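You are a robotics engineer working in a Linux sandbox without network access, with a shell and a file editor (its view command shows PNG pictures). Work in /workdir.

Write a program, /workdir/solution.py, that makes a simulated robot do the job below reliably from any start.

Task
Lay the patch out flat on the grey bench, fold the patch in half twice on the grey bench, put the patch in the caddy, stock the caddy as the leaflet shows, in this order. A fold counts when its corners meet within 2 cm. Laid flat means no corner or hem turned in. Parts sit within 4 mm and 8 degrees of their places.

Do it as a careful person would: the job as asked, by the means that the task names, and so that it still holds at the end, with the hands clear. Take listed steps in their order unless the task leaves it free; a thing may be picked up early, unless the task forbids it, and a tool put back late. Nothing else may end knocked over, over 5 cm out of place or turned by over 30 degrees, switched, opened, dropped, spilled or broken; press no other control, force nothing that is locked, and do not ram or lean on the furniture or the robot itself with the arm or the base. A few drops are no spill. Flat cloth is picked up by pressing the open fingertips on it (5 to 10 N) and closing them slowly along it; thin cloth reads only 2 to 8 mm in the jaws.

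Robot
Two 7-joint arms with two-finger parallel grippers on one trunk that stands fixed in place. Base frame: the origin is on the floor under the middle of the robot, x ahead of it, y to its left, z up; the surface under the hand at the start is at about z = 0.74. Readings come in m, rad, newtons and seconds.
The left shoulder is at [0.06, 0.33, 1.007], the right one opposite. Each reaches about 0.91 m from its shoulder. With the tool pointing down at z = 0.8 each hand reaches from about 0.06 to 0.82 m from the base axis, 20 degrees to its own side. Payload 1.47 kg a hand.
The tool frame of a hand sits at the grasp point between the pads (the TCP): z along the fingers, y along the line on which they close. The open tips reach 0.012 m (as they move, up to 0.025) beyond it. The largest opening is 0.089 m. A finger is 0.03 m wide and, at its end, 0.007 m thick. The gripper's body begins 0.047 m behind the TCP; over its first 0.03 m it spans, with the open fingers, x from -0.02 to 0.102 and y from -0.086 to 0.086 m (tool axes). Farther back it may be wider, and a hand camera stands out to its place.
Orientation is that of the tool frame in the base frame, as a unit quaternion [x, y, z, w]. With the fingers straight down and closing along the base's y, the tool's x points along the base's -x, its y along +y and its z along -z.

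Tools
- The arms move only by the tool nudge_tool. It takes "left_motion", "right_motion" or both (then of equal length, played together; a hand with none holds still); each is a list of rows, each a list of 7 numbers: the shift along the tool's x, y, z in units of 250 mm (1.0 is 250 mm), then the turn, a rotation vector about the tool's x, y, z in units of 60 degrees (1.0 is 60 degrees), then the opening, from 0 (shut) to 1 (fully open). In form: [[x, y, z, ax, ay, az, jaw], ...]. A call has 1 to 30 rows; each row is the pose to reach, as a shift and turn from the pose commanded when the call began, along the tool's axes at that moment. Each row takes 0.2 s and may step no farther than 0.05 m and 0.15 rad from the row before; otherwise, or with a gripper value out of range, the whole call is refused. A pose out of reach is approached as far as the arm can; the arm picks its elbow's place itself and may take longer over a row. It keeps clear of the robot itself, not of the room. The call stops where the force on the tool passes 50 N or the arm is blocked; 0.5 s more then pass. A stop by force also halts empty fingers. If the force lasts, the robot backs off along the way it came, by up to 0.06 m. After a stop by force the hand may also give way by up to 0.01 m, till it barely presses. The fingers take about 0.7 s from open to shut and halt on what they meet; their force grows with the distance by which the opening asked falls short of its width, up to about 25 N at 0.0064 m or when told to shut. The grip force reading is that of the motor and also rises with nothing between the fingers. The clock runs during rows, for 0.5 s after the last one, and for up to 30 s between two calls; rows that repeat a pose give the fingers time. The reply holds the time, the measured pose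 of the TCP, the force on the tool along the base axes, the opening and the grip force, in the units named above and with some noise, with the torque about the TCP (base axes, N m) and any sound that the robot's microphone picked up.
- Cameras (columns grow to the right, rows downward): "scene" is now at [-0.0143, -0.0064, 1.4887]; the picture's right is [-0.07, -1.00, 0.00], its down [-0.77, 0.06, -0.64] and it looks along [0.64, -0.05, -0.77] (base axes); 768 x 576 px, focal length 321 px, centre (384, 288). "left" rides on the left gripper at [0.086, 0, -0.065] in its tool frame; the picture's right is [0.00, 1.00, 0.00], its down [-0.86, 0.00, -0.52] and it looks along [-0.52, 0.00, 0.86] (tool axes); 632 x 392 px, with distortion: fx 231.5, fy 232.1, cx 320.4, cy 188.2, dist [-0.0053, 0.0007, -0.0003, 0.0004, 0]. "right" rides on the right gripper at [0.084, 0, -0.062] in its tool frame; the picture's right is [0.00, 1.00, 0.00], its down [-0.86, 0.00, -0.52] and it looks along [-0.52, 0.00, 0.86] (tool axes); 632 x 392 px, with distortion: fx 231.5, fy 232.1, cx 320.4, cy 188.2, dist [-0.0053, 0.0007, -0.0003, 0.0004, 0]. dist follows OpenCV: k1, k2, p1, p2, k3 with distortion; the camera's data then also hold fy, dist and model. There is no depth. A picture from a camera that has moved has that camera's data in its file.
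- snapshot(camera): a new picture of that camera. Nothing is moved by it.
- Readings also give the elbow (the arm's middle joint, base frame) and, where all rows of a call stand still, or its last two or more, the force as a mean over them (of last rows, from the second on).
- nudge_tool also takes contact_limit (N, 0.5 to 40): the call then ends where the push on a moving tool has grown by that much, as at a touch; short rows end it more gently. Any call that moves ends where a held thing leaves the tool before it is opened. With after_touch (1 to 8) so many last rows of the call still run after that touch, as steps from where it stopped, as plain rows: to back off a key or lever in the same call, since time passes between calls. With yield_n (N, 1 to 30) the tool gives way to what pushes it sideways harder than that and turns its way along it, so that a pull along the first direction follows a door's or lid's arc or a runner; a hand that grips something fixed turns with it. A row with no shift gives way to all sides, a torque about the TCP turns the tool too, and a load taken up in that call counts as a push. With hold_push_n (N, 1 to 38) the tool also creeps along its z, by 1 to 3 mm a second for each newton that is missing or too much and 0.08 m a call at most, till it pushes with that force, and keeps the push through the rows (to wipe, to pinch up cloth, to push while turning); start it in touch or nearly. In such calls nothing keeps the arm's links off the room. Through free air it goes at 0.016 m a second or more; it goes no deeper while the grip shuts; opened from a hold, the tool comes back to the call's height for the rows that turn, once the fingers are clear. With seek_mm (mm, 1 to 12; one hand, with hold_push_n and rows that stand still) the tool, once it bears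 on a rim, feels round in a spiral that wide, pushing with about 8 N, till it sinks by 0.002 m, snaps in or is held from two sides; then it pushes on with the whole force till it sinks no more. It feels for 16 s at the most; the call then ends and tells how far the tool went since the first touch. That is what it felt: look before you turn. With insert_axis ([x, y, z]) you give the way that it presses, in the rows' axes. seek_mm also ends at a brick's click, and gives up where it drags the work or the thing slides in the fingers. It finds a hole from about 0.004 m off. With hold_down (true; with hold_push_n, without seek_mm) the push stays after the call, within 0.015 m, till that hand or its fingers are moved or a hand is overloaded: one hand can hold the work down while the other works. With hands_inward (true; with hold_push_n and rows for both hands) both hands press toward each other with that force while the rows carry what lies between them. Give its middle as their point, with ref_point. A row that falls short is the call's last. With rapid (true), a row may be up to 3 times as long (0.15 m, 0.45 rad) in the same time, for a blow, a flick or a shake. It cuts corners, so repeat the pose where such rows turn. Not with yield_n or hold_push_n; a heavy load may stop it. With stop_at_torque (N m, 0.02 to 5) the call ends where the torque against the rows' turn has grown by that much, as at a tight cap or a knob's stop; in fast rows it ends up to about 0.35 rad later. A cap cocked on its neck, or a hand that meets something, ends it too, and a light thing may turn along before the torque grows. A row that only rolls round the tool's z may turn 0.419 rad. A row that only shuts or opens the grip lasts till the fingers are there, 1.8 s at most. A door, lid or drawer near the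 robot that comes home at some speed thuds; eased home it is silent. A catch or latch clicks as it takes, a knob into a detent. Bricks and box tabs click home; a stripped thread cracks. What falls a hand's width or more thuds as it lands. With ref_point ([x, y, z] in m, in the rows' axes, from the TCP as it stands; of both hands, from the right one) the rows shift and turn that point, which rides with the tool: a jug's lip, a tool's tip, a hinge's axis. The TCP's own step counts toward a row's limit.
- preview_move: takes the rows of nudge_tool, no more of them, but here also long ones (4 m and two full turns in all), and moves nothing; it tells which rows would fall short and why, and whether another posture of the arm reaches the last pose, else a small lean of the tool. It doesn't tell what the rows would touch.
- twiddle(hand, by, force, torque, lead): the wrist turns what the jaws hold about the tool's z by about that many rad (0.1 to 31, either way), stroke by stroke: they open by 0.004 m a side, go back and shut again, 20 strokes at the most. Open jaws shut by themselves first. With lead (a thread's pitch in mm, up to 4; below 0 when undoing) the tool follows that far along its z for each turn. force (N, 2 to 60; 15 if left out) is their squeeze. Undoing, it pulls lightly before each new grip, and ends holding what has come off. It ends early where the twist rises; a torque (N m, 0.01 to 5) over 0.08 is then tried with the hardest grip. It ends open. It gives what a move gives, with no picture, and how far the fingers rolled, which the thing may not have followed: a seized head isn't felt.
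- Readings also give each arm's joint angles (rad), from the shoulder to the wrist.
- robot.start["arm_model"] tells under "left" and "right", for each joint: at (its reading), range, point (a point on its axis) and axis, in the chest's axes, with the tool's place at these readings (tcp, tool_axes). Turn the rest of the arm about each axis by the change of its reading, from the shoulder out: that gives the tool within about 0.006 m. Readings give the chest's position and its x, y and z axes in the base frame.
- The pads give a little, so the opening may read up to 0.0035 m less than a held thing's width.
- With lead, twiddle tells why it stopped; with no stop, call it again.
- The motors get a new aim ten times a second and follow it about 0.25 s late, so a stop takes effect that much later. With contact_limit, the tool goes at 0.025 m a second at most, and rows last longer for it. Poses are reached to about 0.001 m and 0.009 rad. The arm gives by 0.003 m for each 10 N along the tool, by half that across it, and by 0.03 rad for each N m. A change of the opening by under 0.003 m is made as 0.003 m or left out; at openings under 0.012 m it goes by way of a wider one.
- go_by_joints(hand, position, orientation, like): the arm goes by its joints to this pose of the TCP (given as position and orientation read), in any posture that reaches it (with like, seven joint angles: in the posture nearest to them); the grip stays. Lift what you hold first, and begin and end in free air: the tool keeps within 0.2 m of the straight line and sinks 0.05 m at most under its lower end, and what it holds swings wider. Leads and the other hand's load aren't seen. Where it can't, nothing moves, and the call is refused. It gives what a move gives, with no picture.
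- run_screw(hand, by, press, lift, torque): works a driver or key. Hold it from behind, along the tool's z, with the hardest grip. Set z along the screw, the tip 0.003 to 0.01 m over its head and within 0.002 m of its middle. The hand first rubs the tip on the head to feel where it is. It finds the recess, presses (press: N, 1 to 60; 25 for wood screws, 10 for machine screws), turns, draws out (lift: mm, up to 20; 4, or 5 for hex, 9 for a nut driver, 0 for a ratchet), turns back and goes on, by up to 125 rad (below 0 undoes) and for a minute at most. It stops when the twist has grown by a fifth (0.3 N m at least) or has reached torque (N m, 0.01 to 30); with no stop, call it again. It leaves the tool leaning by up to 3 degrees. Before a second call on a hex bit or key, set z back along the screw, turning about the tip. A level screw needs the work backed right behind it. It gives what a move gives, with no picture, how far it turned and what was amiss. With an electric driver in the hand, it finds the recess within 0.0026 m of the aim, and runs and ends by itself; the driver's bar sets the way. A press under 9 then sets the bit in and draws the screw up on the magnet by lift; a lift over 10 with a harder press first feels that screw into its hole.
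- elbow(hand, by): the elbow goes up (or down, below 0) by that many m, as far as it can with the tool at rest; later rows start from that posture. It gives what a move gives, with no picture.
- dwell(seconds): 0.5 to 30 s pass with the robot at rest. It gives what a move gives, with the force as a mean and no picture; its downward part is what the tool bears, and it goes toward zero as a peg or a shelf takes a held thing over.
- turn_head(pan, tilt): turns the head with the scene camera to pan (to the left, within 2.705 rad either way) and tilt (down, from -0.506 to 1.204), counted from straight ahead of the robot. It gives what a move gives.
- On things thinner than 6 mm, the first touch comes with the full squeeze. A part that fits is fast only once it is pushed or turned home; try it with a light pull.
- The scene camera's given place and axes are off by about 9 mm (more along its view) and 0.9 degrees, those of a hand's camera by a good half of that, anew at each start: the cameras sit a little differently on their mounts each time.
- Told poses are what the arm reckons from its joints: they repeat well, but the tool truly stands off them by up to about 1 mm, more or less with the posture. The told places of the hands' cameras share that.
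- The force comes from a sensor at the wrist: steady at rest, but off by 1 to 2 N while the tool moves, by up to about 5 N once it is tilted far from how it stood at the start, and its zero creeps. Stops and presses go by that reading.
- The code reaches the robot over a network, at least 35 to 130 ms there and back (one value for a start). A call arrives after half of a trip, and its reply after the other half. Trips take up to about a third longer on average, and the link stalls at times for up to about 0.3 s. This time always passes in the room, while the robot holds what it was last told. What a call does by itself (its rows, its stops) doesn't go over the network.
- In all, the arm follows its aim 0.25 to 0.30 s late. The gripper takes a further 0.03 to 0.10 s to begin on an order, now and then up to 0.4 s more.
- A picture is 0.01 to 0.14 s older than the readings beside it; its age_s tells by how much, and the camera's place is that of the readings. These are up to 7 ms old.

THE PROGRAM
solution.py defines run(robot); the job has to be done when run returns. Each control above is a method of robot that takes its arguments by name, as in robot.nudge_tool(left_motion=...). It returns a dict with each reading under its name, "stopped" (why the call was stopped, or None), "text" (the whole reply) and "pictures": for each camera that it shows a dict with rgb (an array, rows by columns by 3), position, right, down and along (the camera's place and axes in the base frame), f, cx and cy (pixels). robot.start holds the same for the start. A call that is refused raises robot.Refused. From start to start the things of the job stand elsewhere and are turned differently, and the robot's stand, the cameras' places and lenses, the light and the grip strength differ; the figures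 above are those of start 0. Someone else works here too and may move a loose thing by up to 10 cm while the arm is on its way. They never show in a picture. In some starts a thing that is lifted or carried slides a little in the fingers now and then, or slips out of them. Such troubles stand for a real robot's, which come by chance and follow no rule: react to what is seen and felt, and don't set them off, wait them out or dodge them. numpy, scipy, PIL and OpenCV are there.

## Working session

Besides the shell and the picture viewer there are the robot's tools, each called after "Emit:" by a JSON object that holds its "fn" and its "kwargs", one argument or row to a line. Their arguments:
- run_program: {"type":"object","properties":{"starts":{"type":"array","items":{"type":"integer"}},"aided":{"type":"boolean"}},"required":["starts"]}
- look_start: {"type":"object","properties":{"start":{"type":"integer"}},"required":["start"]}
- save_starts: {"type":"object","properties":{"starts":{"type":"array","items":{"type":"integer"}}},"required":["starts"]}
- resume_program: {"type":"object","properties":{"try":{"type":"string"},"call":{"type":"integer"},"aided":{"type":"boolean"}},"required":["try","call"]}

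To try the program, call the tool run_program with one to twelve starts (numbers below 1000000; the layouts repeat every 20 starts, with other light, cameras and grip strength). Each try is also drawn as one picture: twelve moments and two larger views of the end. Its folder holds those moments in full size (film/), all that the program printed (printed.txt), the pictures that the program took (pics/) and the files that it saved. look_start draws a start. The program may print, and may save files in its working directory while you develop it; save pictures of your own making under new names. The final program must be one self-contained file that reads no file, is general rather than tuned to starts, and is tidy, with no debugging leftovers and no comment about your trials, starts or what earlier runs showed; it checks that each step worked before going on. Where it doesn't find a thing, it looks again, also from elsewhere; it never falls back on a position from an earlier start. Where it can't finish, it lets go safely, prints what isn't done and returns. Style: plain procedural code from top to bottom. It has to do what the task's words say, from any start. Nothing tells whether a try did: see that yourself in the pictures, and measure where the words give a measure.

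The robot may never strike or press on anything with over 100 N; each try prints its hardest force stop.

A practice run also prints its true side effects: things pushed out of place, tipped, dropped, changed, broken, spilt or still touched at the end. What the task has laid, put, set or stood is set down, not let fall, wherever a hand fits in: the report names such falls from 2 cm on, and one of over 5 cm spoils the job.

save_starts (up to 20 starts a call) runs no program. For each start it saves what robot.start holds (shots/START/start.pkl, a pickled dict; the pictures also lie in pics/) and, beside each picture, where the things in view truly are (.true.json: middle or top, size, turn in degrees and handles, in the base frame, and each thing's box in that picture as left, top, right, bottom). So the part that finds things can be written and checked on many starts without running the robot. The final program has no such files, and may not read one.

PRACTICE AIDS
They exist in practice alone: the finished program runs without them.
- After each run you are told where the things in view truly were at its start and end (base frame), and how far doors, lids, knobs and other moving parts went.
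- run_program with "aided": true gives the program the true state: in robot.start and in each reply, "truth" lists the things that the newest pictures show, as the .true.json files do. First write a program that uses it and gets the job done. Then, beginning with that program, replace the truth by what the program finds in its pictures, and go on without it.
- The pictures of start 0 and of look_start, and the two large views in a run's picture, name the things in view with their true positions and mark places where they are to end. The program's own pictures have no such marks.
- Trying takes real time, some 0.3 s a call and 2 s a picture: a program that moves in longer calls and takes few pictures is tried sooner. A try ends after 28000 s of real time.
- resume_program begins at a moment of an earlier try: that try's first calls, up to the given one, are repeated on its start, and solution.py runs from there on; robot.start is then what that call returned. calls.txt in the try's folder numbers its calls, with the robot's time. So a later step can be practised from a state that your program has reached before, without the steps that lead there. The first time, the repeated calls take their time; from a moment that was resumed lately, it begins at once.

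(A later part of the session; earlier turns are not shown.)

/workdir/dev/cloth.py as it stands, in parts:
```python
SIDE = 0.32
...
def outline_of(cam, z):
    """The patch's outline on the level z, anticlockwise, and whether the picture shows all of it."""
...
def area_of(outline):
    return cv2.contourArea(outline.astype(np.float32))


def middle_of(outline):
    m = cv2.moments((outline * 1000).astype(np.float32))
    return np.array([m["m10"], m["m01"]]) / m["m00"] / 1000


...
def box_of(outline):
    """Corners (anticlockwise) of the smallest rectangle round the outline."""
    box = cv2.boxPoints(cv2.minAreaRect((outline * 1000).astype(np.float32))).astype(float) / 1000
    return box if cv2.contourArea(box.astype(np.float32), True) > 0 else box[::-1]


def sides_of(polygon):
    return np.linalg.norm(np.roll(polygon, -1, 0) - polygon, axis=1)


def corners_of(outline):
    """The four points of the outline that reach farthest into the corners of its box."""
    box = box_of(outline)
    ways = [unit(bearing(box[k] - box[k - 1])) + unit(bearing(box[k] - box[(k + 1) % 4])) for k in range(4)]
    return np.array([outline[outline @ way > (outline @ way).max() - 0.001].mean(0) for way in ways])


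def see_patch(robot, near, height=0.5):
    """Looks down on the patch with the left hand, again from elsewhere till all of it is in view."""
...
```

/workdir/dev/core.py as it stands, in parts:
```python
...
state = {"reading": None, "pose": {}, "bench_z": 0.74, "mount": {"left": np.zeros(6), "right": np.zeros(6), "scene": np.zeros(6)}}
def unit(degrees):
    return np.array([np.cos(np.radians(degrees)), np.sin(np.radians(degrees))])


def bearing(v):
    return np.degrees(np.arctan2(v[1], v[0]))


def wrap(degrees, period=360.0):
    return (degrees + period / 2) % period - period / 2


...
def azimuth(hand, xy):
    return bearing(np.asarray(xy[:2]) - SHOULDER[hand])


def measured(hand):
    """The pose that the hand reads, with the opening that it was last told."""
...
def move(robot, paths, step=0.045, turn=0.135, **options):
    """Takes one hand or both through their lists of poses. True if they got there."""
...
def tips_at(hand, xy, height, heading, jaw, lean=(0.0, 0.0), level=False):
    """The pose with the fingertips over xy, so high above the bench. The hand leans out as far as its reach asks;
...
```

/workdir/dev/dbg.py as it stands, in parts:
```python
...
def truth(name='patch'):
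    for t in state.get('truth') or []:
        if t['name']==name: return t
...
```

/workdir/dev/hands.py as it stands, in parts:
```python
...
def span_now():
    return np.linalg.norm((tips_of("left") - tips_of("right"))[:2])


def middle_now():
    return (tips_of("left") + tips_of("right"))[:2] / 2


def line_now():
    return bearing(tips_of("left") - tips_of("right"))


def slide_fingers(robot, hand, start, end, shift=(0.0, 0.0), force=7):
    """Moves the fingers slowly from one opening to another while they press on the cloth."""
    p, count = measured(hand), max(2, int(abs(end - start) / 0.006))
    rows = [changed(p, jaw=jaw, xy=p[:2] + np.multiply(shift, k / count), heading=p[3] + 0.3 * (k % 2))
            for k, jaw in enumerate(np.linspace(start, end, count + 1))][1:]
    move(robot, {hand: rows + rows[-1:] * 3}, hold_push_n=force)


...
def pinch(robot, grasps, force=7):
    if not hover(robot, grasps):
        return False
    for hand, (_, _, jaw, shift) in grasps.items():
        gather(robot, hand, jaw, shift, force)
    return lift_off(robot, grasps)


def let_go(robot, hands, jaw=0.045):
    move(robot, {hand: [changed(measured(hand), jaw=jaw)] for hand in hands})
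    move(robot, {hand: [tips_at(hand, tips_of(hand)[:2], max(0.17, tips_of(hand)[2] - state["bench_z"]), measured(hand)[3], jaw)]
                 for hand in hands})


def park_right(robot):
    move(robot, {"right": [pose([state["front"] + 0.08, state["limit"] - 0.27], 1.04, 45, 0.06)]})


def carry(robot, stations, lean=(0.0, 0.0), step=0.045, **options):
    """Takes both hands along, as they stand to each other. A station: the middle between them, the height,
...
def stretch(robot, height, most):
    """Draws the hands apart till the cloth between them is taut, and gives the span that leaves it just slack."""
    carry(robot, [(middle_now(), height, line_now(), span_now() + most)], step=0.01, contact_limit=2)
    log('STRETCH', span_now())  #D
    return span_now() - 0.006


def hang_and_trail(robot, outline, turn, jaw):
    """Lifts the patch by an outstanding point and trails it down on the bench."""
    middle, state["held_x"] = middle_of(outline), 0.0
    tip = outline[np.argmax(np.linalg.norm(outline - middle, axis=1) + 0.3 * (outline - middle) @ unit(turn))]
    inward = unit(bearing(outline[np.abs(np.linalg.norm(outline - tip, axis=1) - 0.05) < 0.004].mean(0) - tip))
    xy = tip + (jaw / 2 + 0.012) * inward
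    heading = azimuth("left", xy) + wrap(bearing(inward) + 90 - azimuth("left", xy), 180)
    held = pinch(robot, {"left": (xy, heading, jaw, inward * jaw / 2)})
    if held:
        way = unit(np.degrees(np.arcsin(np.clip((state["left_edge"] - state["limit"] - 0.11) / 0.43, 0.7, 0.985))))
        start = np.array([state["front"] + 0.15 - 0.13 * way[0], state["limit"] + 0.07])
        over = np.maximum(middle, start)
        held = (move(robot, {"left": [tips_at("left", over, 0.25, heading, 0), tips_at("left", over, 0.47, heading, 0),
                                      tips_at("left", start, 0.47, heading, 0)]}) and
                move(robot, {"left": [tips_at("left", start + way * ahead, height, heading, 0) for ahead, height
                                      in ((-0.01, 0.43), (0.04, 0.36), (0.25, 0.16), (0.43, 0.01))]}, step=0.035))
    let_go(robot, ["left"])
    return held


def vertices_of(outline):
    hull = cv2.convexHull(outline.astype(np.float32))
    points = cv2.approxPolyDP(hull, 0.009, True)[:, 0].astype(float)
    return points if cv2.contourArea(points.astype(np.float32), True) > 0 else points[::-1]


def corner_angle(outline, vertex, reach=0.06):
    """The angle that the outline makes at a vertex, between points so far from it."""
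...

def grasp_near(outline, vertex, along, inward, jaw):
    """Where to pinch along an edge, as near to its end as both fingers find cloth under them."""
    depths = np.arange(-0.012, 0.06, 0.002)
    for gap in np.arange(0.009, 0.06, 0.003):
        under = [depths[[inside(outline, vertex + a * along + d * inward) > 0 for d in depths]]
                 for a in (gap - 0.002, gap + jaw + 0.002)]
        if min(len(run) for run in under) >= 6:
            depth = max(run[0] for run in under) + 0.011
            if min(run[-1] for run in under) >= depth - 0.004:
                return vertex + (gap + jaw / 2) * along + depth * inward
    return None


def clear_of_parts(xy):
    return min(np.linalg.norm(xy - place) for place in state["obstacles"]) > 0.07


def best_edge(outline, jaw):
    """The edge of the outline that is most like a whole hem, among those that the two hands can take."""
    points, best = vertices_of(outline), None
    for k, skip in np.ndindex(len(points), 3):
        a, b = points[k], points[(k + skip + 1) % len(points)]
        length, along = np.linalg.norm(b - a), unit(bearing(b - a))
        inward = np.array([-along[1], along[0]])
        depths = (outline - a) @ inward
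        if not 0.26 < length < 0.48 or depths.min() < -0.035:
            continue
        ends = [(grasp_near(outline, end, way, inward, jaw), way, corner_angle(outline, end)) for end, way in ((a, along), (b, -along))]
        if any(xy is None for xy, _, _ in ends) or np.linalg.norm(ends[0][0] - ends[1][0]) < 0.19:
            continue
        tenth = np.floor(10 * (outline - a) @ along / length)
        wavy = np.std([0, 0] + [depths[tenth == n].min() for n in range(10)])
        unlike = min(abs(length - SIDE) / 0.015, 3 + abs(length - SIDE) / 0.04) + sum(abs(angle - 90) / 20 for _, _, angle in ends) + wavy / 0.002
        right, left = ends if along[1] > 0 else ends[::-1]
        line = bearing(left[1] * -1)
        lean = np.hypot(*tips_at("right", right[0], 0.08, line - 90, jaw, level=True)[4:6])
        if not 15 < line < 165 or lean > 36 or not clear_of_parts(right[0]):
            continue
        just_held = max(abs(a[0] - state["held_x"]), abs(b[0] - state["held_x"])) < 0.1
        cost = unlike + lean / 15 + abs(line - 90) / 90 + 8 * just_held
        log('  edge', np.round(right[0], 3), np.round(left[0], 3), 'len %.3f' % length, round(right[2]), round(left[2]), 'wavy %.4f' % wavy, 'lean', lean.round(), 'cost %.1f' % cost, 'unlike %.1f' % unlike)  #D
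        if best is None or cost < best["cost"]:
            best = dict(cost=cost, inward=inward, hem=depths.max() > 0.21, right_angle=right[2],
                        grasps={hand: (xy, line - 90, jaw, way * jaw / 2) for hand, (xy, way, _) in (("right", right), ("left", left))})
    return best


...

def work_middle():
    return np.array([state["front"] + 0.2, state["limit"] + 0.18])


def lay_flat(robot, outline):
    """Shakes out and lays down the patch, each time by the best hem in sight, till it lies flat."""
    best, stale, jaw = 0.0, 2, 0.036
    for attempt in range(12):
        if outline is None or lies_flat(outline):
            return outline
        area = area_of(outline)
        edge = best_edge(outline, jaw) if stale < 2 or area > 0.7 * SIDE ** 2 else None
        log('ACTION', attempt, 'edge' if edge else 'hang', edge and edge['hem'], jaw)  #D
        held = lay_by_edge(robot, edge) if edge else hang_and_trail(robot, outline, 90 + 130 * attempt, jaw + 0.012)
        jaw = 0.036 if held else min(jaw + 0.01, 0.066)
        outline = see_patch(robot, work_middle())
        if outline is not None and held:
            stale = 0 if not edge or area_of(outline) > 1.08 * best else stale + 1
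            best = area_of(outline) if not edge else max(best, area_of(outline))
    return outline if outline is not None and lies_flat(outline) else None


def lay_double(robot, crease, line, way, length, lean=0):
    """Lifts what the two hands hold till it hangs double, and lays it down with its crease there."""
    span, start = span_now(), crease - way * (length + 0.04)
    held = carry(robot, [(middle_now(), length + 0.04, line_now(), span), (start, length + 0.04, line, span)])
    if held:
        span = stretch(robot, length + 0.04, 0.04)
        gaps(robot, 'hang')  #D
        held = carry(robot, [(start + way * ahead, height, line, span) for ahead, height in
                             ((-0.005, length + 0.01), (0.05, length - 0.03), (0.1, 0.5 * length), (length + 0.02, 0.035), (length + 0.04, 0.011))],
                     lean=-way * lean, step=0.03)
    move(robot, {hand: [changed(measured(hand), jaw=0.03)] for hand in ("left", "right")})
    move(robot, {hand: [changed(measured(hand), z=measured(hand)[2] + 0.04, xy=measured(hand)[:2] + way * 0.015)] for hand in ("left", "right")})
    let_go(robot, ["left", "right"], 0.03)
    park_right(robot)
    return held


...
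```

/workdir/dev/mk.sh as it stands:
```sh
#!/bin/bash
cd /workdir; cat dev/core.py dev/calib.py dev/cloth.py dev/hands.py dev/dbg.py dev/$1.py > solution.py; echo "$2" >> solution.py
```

View /tmp/m.png

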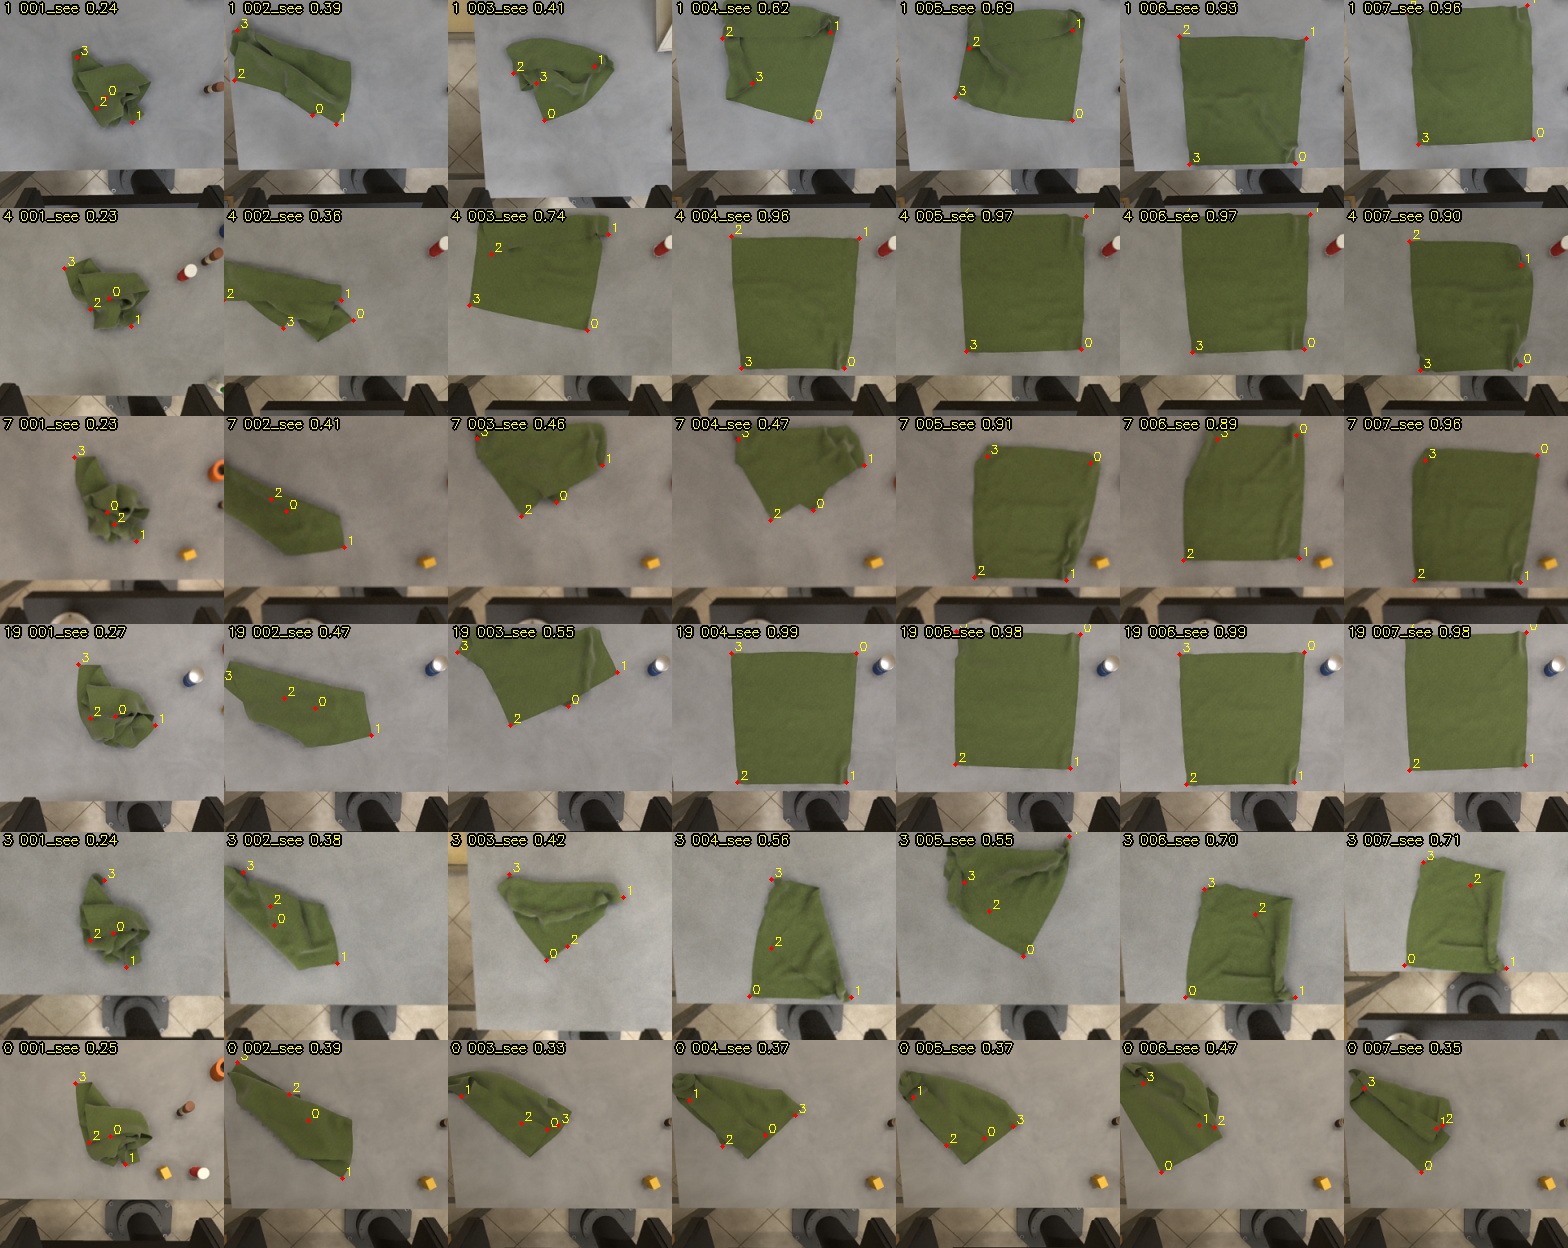

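View /workdir/start0/pics/000_scene.png

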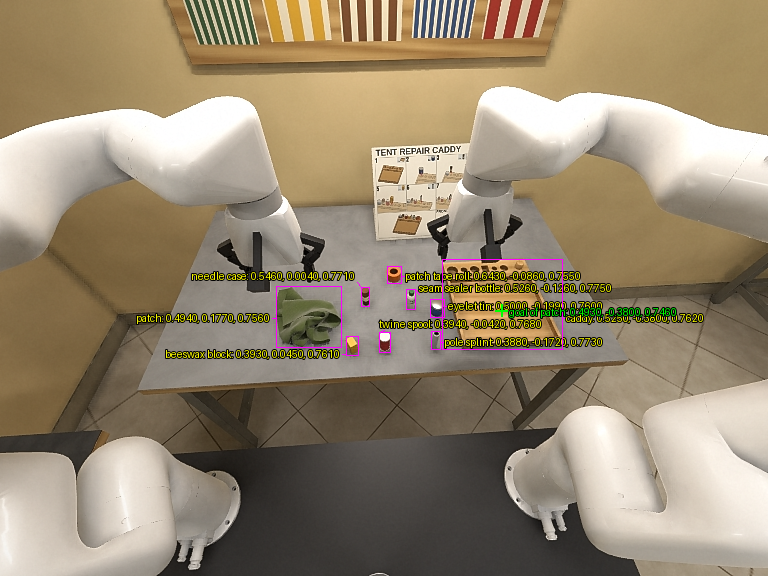

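```bash
cd /workdir; python3 - <<'EOF'
import re
s=open('dev/hands.py').read()
a=s.index('def hang_and_trail'); b=s.index('def vertices_of')
s=s[:a]+s[b:]
a=s.index('def grasp_near')
s=s[:a]+'''def hang_and_trail(robot, outline, turn, jaw):
    """Lifts the patch by an outstanding corner and trails it down on the bench."""
    middle, points, state["held_x"] = middle_of(outline), vertices_of(outline), 0.0
    merits = [np.linalg.norm(point - middle) + 0.2 * (point - middle) @ unit(turn) - max(corner_angle(outline, point, 0.04) - 92, 0) / 400
              for point in points]
    tip = points[np.argmax(merits)]
    inward = unit(bearing(outline[np.abs(np.linalg.norm(outline - tip, axis=1) - 0.05) < 0.004].mean(0) - tip))
    xy = tip + (jaw / 2 + 0.012) * inward
    heading = azimuth("left", xy) + wrap(bearing(inward) + 90 - azimuth("left", xy), 180)
    held = pinch(robot, {"left": (xy, heading, jaw, inward * jaw / 2)})
    if held:
        tail, way = np.array([state["front"] + 0.33, state["limit"] + 0.07]), unit(132)
        over = np.maximum(middle, [state["front"] + 0.1, state["limit"] + 0.08])
        held = (move(robot, {"left": [tips_at("left", over, 0.25, heading, 0), tips_at("left", over, 0.47, heading, 0),
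                                      tips_at("left", tail, 0.47, heading, 0)]}) and
                move(robot, {"left": [tips_at("left", tail + way * ahead, height, heading, 0) for ahead, height
                                      in ((-0.01, 0.43), (0.04, 0.36), (0.25, 0.16), (0.43, 0.01))]}, step=0.035))
    let_go(robot, ["left"], jaw)
    return held


'''+s[a:]
a=s.index('def best_edge'); b=s.index('def work_middle')
s=s[:a]+'''def turned(v, degrees):
    return np.linalg.norm(v) * unit(bearing(v) + degrees)


def best_edge(outline, jaw):
    """The edge of the outline that is most like a whole hem, among those that the two hands can take."""
    points, best = vertices_of(outline), None
    for k, skip in np.ndindex(len(points), 3):
        a, b = points[k], points[(k + skip + 1) % len(points)]
        length, inward = np.linalg.norm(b - a), unit(bearing(b - a) + 90)
        depths = (outline - a) @ inward
        if not 0.25 < length < 0.48 or depths.min() < -0.035:
            continue
        right, left = (a, b) if (b - a) @ unit(105) > 0 else (b, a)
        line = bearing(left - right) % 360
        for swing in (0, 15, 30, 45):
            swing *= np.sign(azimuth("right", right) - line + 90)
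            right_xy = grasp_near(outline, right, unit(line + swing), turned(inward, swing), jaw)
            lean = 90 if right_xy is None else np.hypot(*tips_at("right", right_xy, 0.05, line - 90 + swing, jaw, level=True)[4:6])
            if lean <= 36:
                break
        left_xy = grasp_near(outline, left, -unit(line), inward, jaw)
        if lean > 36 or left_xy is None or np.linalg.norm(left_xy - right_xy) < 0.19 or not clear_of_parts(right_xy):
            continue
        tenth = np.floor(10 * (outline - right) @ unit(line) / length)
        wavy = np.std([0, 0] + [depths[tenth == n].min() for n in range(10)])
        angles = np.array([corner_angle(outline, right), corner_angle(outline, left)])
        unlike = min(abs(length - SIDE) / 0.015, 3 + abs(length - SIDE) / 0.04) + np.abs(angles - 90).sum() / 20 + wavy / 0.002
        just_held = max(abs(a[0] - state["held_x"]), abs(b[0] - state["held_x"])) < 0.1
        cost = unlike + lean / 15 + abs(swing) / 20 + abs(line - 105) / 90 + 8 * just_held
        log('  edge', np.round(right_xy, 3), np.round(left_xy, 3), 'len %.3f' % length, angles.round(), 'wavy %.4f' % wavy, 'lean', lean.round(), swing, 'cost %.1f' % cost, 'unlike %.1f' % unlike)  #D
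        if best is None or cost < best["cost"]:
            best = dict(cost=cost, inward=inward, hem=depths.max() > 0.21, jaw=jaw,
                        grasps={"right": (right_xy, line - 90 + swing, jaw, unit(line + swing) * jaw / 2),
                                "left": (left_xy, line - 90, jaw, -unit(line) * jaw / 2)})
    return best


def smooth_out(robot, hand, jaw, outward):
    """Sets a pinch down and opens it along the bench, so that the outer finger draws the pleat out."""
    p = measured(hand)
    across = unit(p[3] + 90)
    move(robot, {hand: [p] * 3}, hold_push_n=4)
    slide_fingers(robot, hand, 0.0, jaw, across * np.sign(across @ outward) * jaw / 2, 5)


def lay_by_edge(robot, edge):
    """Lifts the patch by the two ends of an edge, and draws it down on the bench with the same face up."""
    held = pinch(robot, edge["grasps"])
    if held:
        way = -1 if edge["hem"] and edge["inward"][0] > 0 else 1
        x = max(state["front"] - 0.035, 0.235) if way > 0 else state["front"] + 0.43
        y = state["limit"] + 0.04 + (0 if edge["hem"] else 0.05)
        span, run = span_now(), 0.41 if edge["hem"] else 0.37
        over = np.maximum(middle_now() + 0.08 * edge["inward"], [state["front"] + 0.05, y + 0.02 + span / 2 * np.sin(np.radians(line_now()))])
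        held = carry(robot, [(over, 0.2, line_now(), span), ([x, y + span / 2 + 0.02], 0.38, 90, span)])
    if held:
        span, state["held_x"] = stretch(robot, 0.38, 0.11), x + run * way
        held = carry(robot, [([x + way * ahead, y + span / 2], height, 90, span) for ahead, height
                             in ((0, 0.36), (0.04, 0.31), (0.19, 0.155), (run - 0.04, 0.035), (run, 0.006))], step=0.035)
    if held and edge["hem"]:
        for hand, outward in (("right", unit(-90)), ("left", unit(90))):
            smooth_out(robot, hand, edge["jaw"] + 0.004, outward)
    let_go(robot, ["left", "right"], edge["jaw"] + 0.004)
    park_right(robot)
    return held


def lies_flat(outline, slack):
    corners, box = corners_of(outline), box_of(outline)
    log('FLAT?', 'area %.4f' % area_of(outline), np.round(sides_of(corners), 3), np.round(np.linalg.norm(corners - box, axis=1), 3), truth()['lies_open'], np.round(sides_of(np.array(truth()['own_corners'])), 3))  #D
    return area_of(outline) > 0.965 * SIDE ** 2 and np.linalg.norm(corners - box, axis=1).max() < slack


'''+s[b:]
a=s.index('def lay_flat'); b=s.index('def lay_double')
s=s[:a]+'''def lay_flat(robot, outline):
    """Shakes out and lays down the patch, each time by the best hem in sight, till it lies flat."""
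    best, stale, jaw = 0.0, 2, 0.036
    for attempt in range(9):
        if outline is None or lies_flat(outline, 0.014 + 0.001 * max(attempt - 4, 0)):
            return outline
        area = area_of(outline)
        edge = best_edge(outline, jaw) if stale < (4 if area > 0.88 * SIDE ** 2 else 2) else None
        log('ACTION', attempt, 'edge' if edge else 'hang', edge and edge['hem'], jaw)  #D
        held = lay_by_edge(robot, edge) if edge else hang_and_trail(robot, outline, 20 + 130 * attempt, jaw + 0.008)
        jaw = 0.036 if held else min(jaw + 0.01, 0.066)
        outline = see_patch(robot, work_middle())
        if outline is not None and held:
            stale = 0 if not edge or area_of(outline) > 1.06 * best else stale + 1
            best = area_of(outline) if not edge else max(best, area_of(outline))
    return outline if outline is not None and lies_flat(outline, 0.02) else None


'''+s[b:]
open('dev/hands.py','w').write(s)
EOF
cat > /tmp/t.py <<'EOF'
import glob,pickle,sys
src=''.join(open('/workdir/dev/%s.py'%n).read() for n in ('core','calib','cloth','hands','dbg'))
exec(src)
log=print
for f in sorted(glob.glob('/workdir/runs/025_start0/k00[1-3]*see.pkl')+glob.glob('/workdir/runs/025_start3/k00[1-7]*see.pkl')):
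    d=pickle.load(open(f,'rb')); state['truth']=d['truth']; state.update(front=.32,limit=.1,held_x=0,obstacles=[np.zeros(2)])
    o,w=outline_of(d['cam'],.743); print(f); e=best_edge(o,.036)
    pts=vertices_of(o); m=middle_of(o)
    merits=[np.linalg.norm(p-m)+.2*(p-m)@unit(20)-max(corner_angle(o,p,.04)-92,0)/400 for p in pts]
    print('tip',pts[np.argmax(merits)].round(3),np.array(truth()['own_corners'])[:,:2].round(3).tolist())
EOF
python3 /tmp/t.py; dev/mk.sh exp16 ""
```

```text
/workdir/runs/025_start0/k001_see.pkl
tip [0.613 0.268] [[0.485, 0.185], [0.413, 0.145], [0.468, 0.237], [0.613, 0.271]]
/workdir/runs/025_start0/k002_see.pkl
  edge [0.542 0.271] [0.663 0.513] len 0.318 [114.  55.] wavy 0.0032 lean 22.0 30.0 cost 8.1 unlike 4.7
  edge [0.547 0.272] [0.654 0.528] len 0.329 [114.  65.] wavy 0.0110 lean 32.0 15.0 cost 11.9 unlike 8.6
  edge [0.438 0.292] [0.591 0.504] len 0.326 [ 81. 150.] wavy 0.0081 lean 12.0 30.0 cost 10.7 unlike 7.9
tip [0.686 0.532] [[0.551, 0.355], [0.401, 0.267], [0.616, 0.402], [0.691, 0.529]]
/workdir/runs/025_start0/k003_see.pkl
  edge [0.583 0.322] [0.64  0.532] len 0.260 [151.  62.] wavy 0.0115 lean 34.0 45.0 cost 19.0 unlike 14.2
tip [0.631 0.582] [[0.527, 0.315], [0.604, 0.528], [0.543, 0.384], [0.538, 0.287]]
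/workdir/runs/025_start3/k001_see.pkl
tip [0.623 0.198] [[0.48, 0.151], [0.395, 0.117], [0.461, 0.209], [0.607, 0.175]]
/workdir/runs/025_start3/k002_see.pkl
  edge [0.571 0.246] [0.648 0.444] len 0.262 [123.  52.] wavy 0.0056 lean 26.0 15.0 cost 13.1 unlike 10.2
  edge [0.444 0.289] [0.643 0.448] len 0.309 [122.  52.] wavy 0.0130 lean 16.0 0.0 cost 12.6 unlike 10.8
  edge [0.443 0.292] [0.609 0.447] len 0.281 [122.  91.] wavy 0.0037 lean 28.0 0.0 cost 8.7 unlike 6.1
tip [0.663 0.467] [[0.528, 0.337], [0.431, 0.175], [0.576, 0.349], [0.653, 0.408]]
/workdir/runs/025_start3/k003_see.pkl
  edge [0.707 0.081] [0.564 0.24 ] len 0.268 [77. 94.] wavy 0.0041 lean 14.0 -0.0 cost 7.6 unlike 6.4
  edge [0.733 0.091] [0.743 0.332] len 0.295 [58. 91.] wavy 0.0050 lean 26.0 0.0 cost 7.8 unlike 5.8
  edge [0.736 0.116] [0.744 0.331] len 0.269 [127.  91.] wavy 0.0031 lean 32.0 0.0 cost 9.1 unlike 6.8
  edge [0.737 0.114] [0.728 0.363] len 0.302 [127.  72.] wavy 0.0117 lean 28.0 0.0 cost 11.7 unlike 9.8
tip [0.725 0.389] [[0.534, 0.256], [0.71, 0.039], [0.575, 0.196], [0.763, 0.355]]
/workdir/runs/025_start3/k004_see.pkl
  edge [0.348 0.021] [0.585 0.097] len 0.303 [ 46. 120.] wavy 0.0023 lean 0.0 0.0 cost 7.0 unlike 6.0
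  edge [0.607 0.195] [0.365 0.252] len 0.303 [103.  89.] wavy 0.0054 lean 14.0 -0.0 cost 6.2 unlike 4.6
  edge [0.356 0.027] [0.351 0.242] len 0.267 [46. 89.] wavy 0.0038 lean 0.0 0.0 cost 7.9 unlike 7.7
tip [0.636 0.202] [[0.337, 0.272], [0.335, -0.008], [0.467, 0.212], [0.635, 0.209]]
/workdir/runs/025_start3/k005_see.pkl
  edge [0.698 0.048] [0.481 0.136] len 0.288 [62. 94.] wavy 0.0086 lean 10.0 -0.0 cost 9.3 unlike 8.0
  edge [0.695 0.058] [0.705 0.293] len 0.289 [ 62. 101.] wavy 0.0063 lean 10.0 0.0 cost 8.0 unlike 7.2
tip [0.72  0.032] [[0.448, 0.138], [0.731, 0.033], [0.561, 0.225], [0.63, 0.288]]
/workdir/runs/025_start3/k006_see.pkl
  edge [0.561 0.045] [0.354 0.052] len 0.260 [96. 73.] wavy 0.0084 lean 0.0 -0.0 cost 10.2 unlike 9.4
  edge [0.581 0.248] [0.362 0.29 ] len 0.276 [113.  94.] wavy 0.0048 lean 20.0 -0.0 cost 8.7 unlike 6.6
  edge [0.34 0.04] [0.345 0.274] len 0.288 [73. 94.] wavy 0.0043 lean 0.0 0.0 cost 5.5 unlike 5.3
tip [0.589 0.027] [[0.333, 0.306], [0.337, 0.007], [0.552, 0.119], [0.614, 0.248]]
/workdir/runs/025_start3/k007_see.pkl
  edge [0.561 0.045] [0.347 0.051] len 0.267 [98. 76.] wavy 0.0075 lean 0.0 -0.0 cost 9.2 unlike 8.4
  edge [0.585 0.244] [0.363 0.289] len 0.280 [106.  95.] wavy 0.0050 lean 20.0 -0.0 cost 8.2 unlike 6.2
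  edge [0.334 0.044] [0.346 0.276] len 0.287 [76. 95.] wavy 0.0057 lean 0.0 0.0 cost 6.2 unlike 6.0
tip [0.589 0.027] [[0.334, 0.308], [0.327, 0.011], [0.554, 0.118], [0.614, 0.248]]
```

```bash
cd /workdir; python3 - <<'EOF'
s=open('dev/hands.py').read()
s=s.replace('''        if outline is not None and held:
            stale = 0''','''        if not held:
            stale += 0.7
        elif outline is not None:
            stale = 0''')
s=s.replace("for attempt in range(9):","for attempt in range(8):")
open('dev/hands.py','w').write(s)
EOF
dev/mk.sh exp16 ""; python3 -c "import ast;ast.parse(open('/workdir/solution.py').read())"
```

```text
(no output)
```

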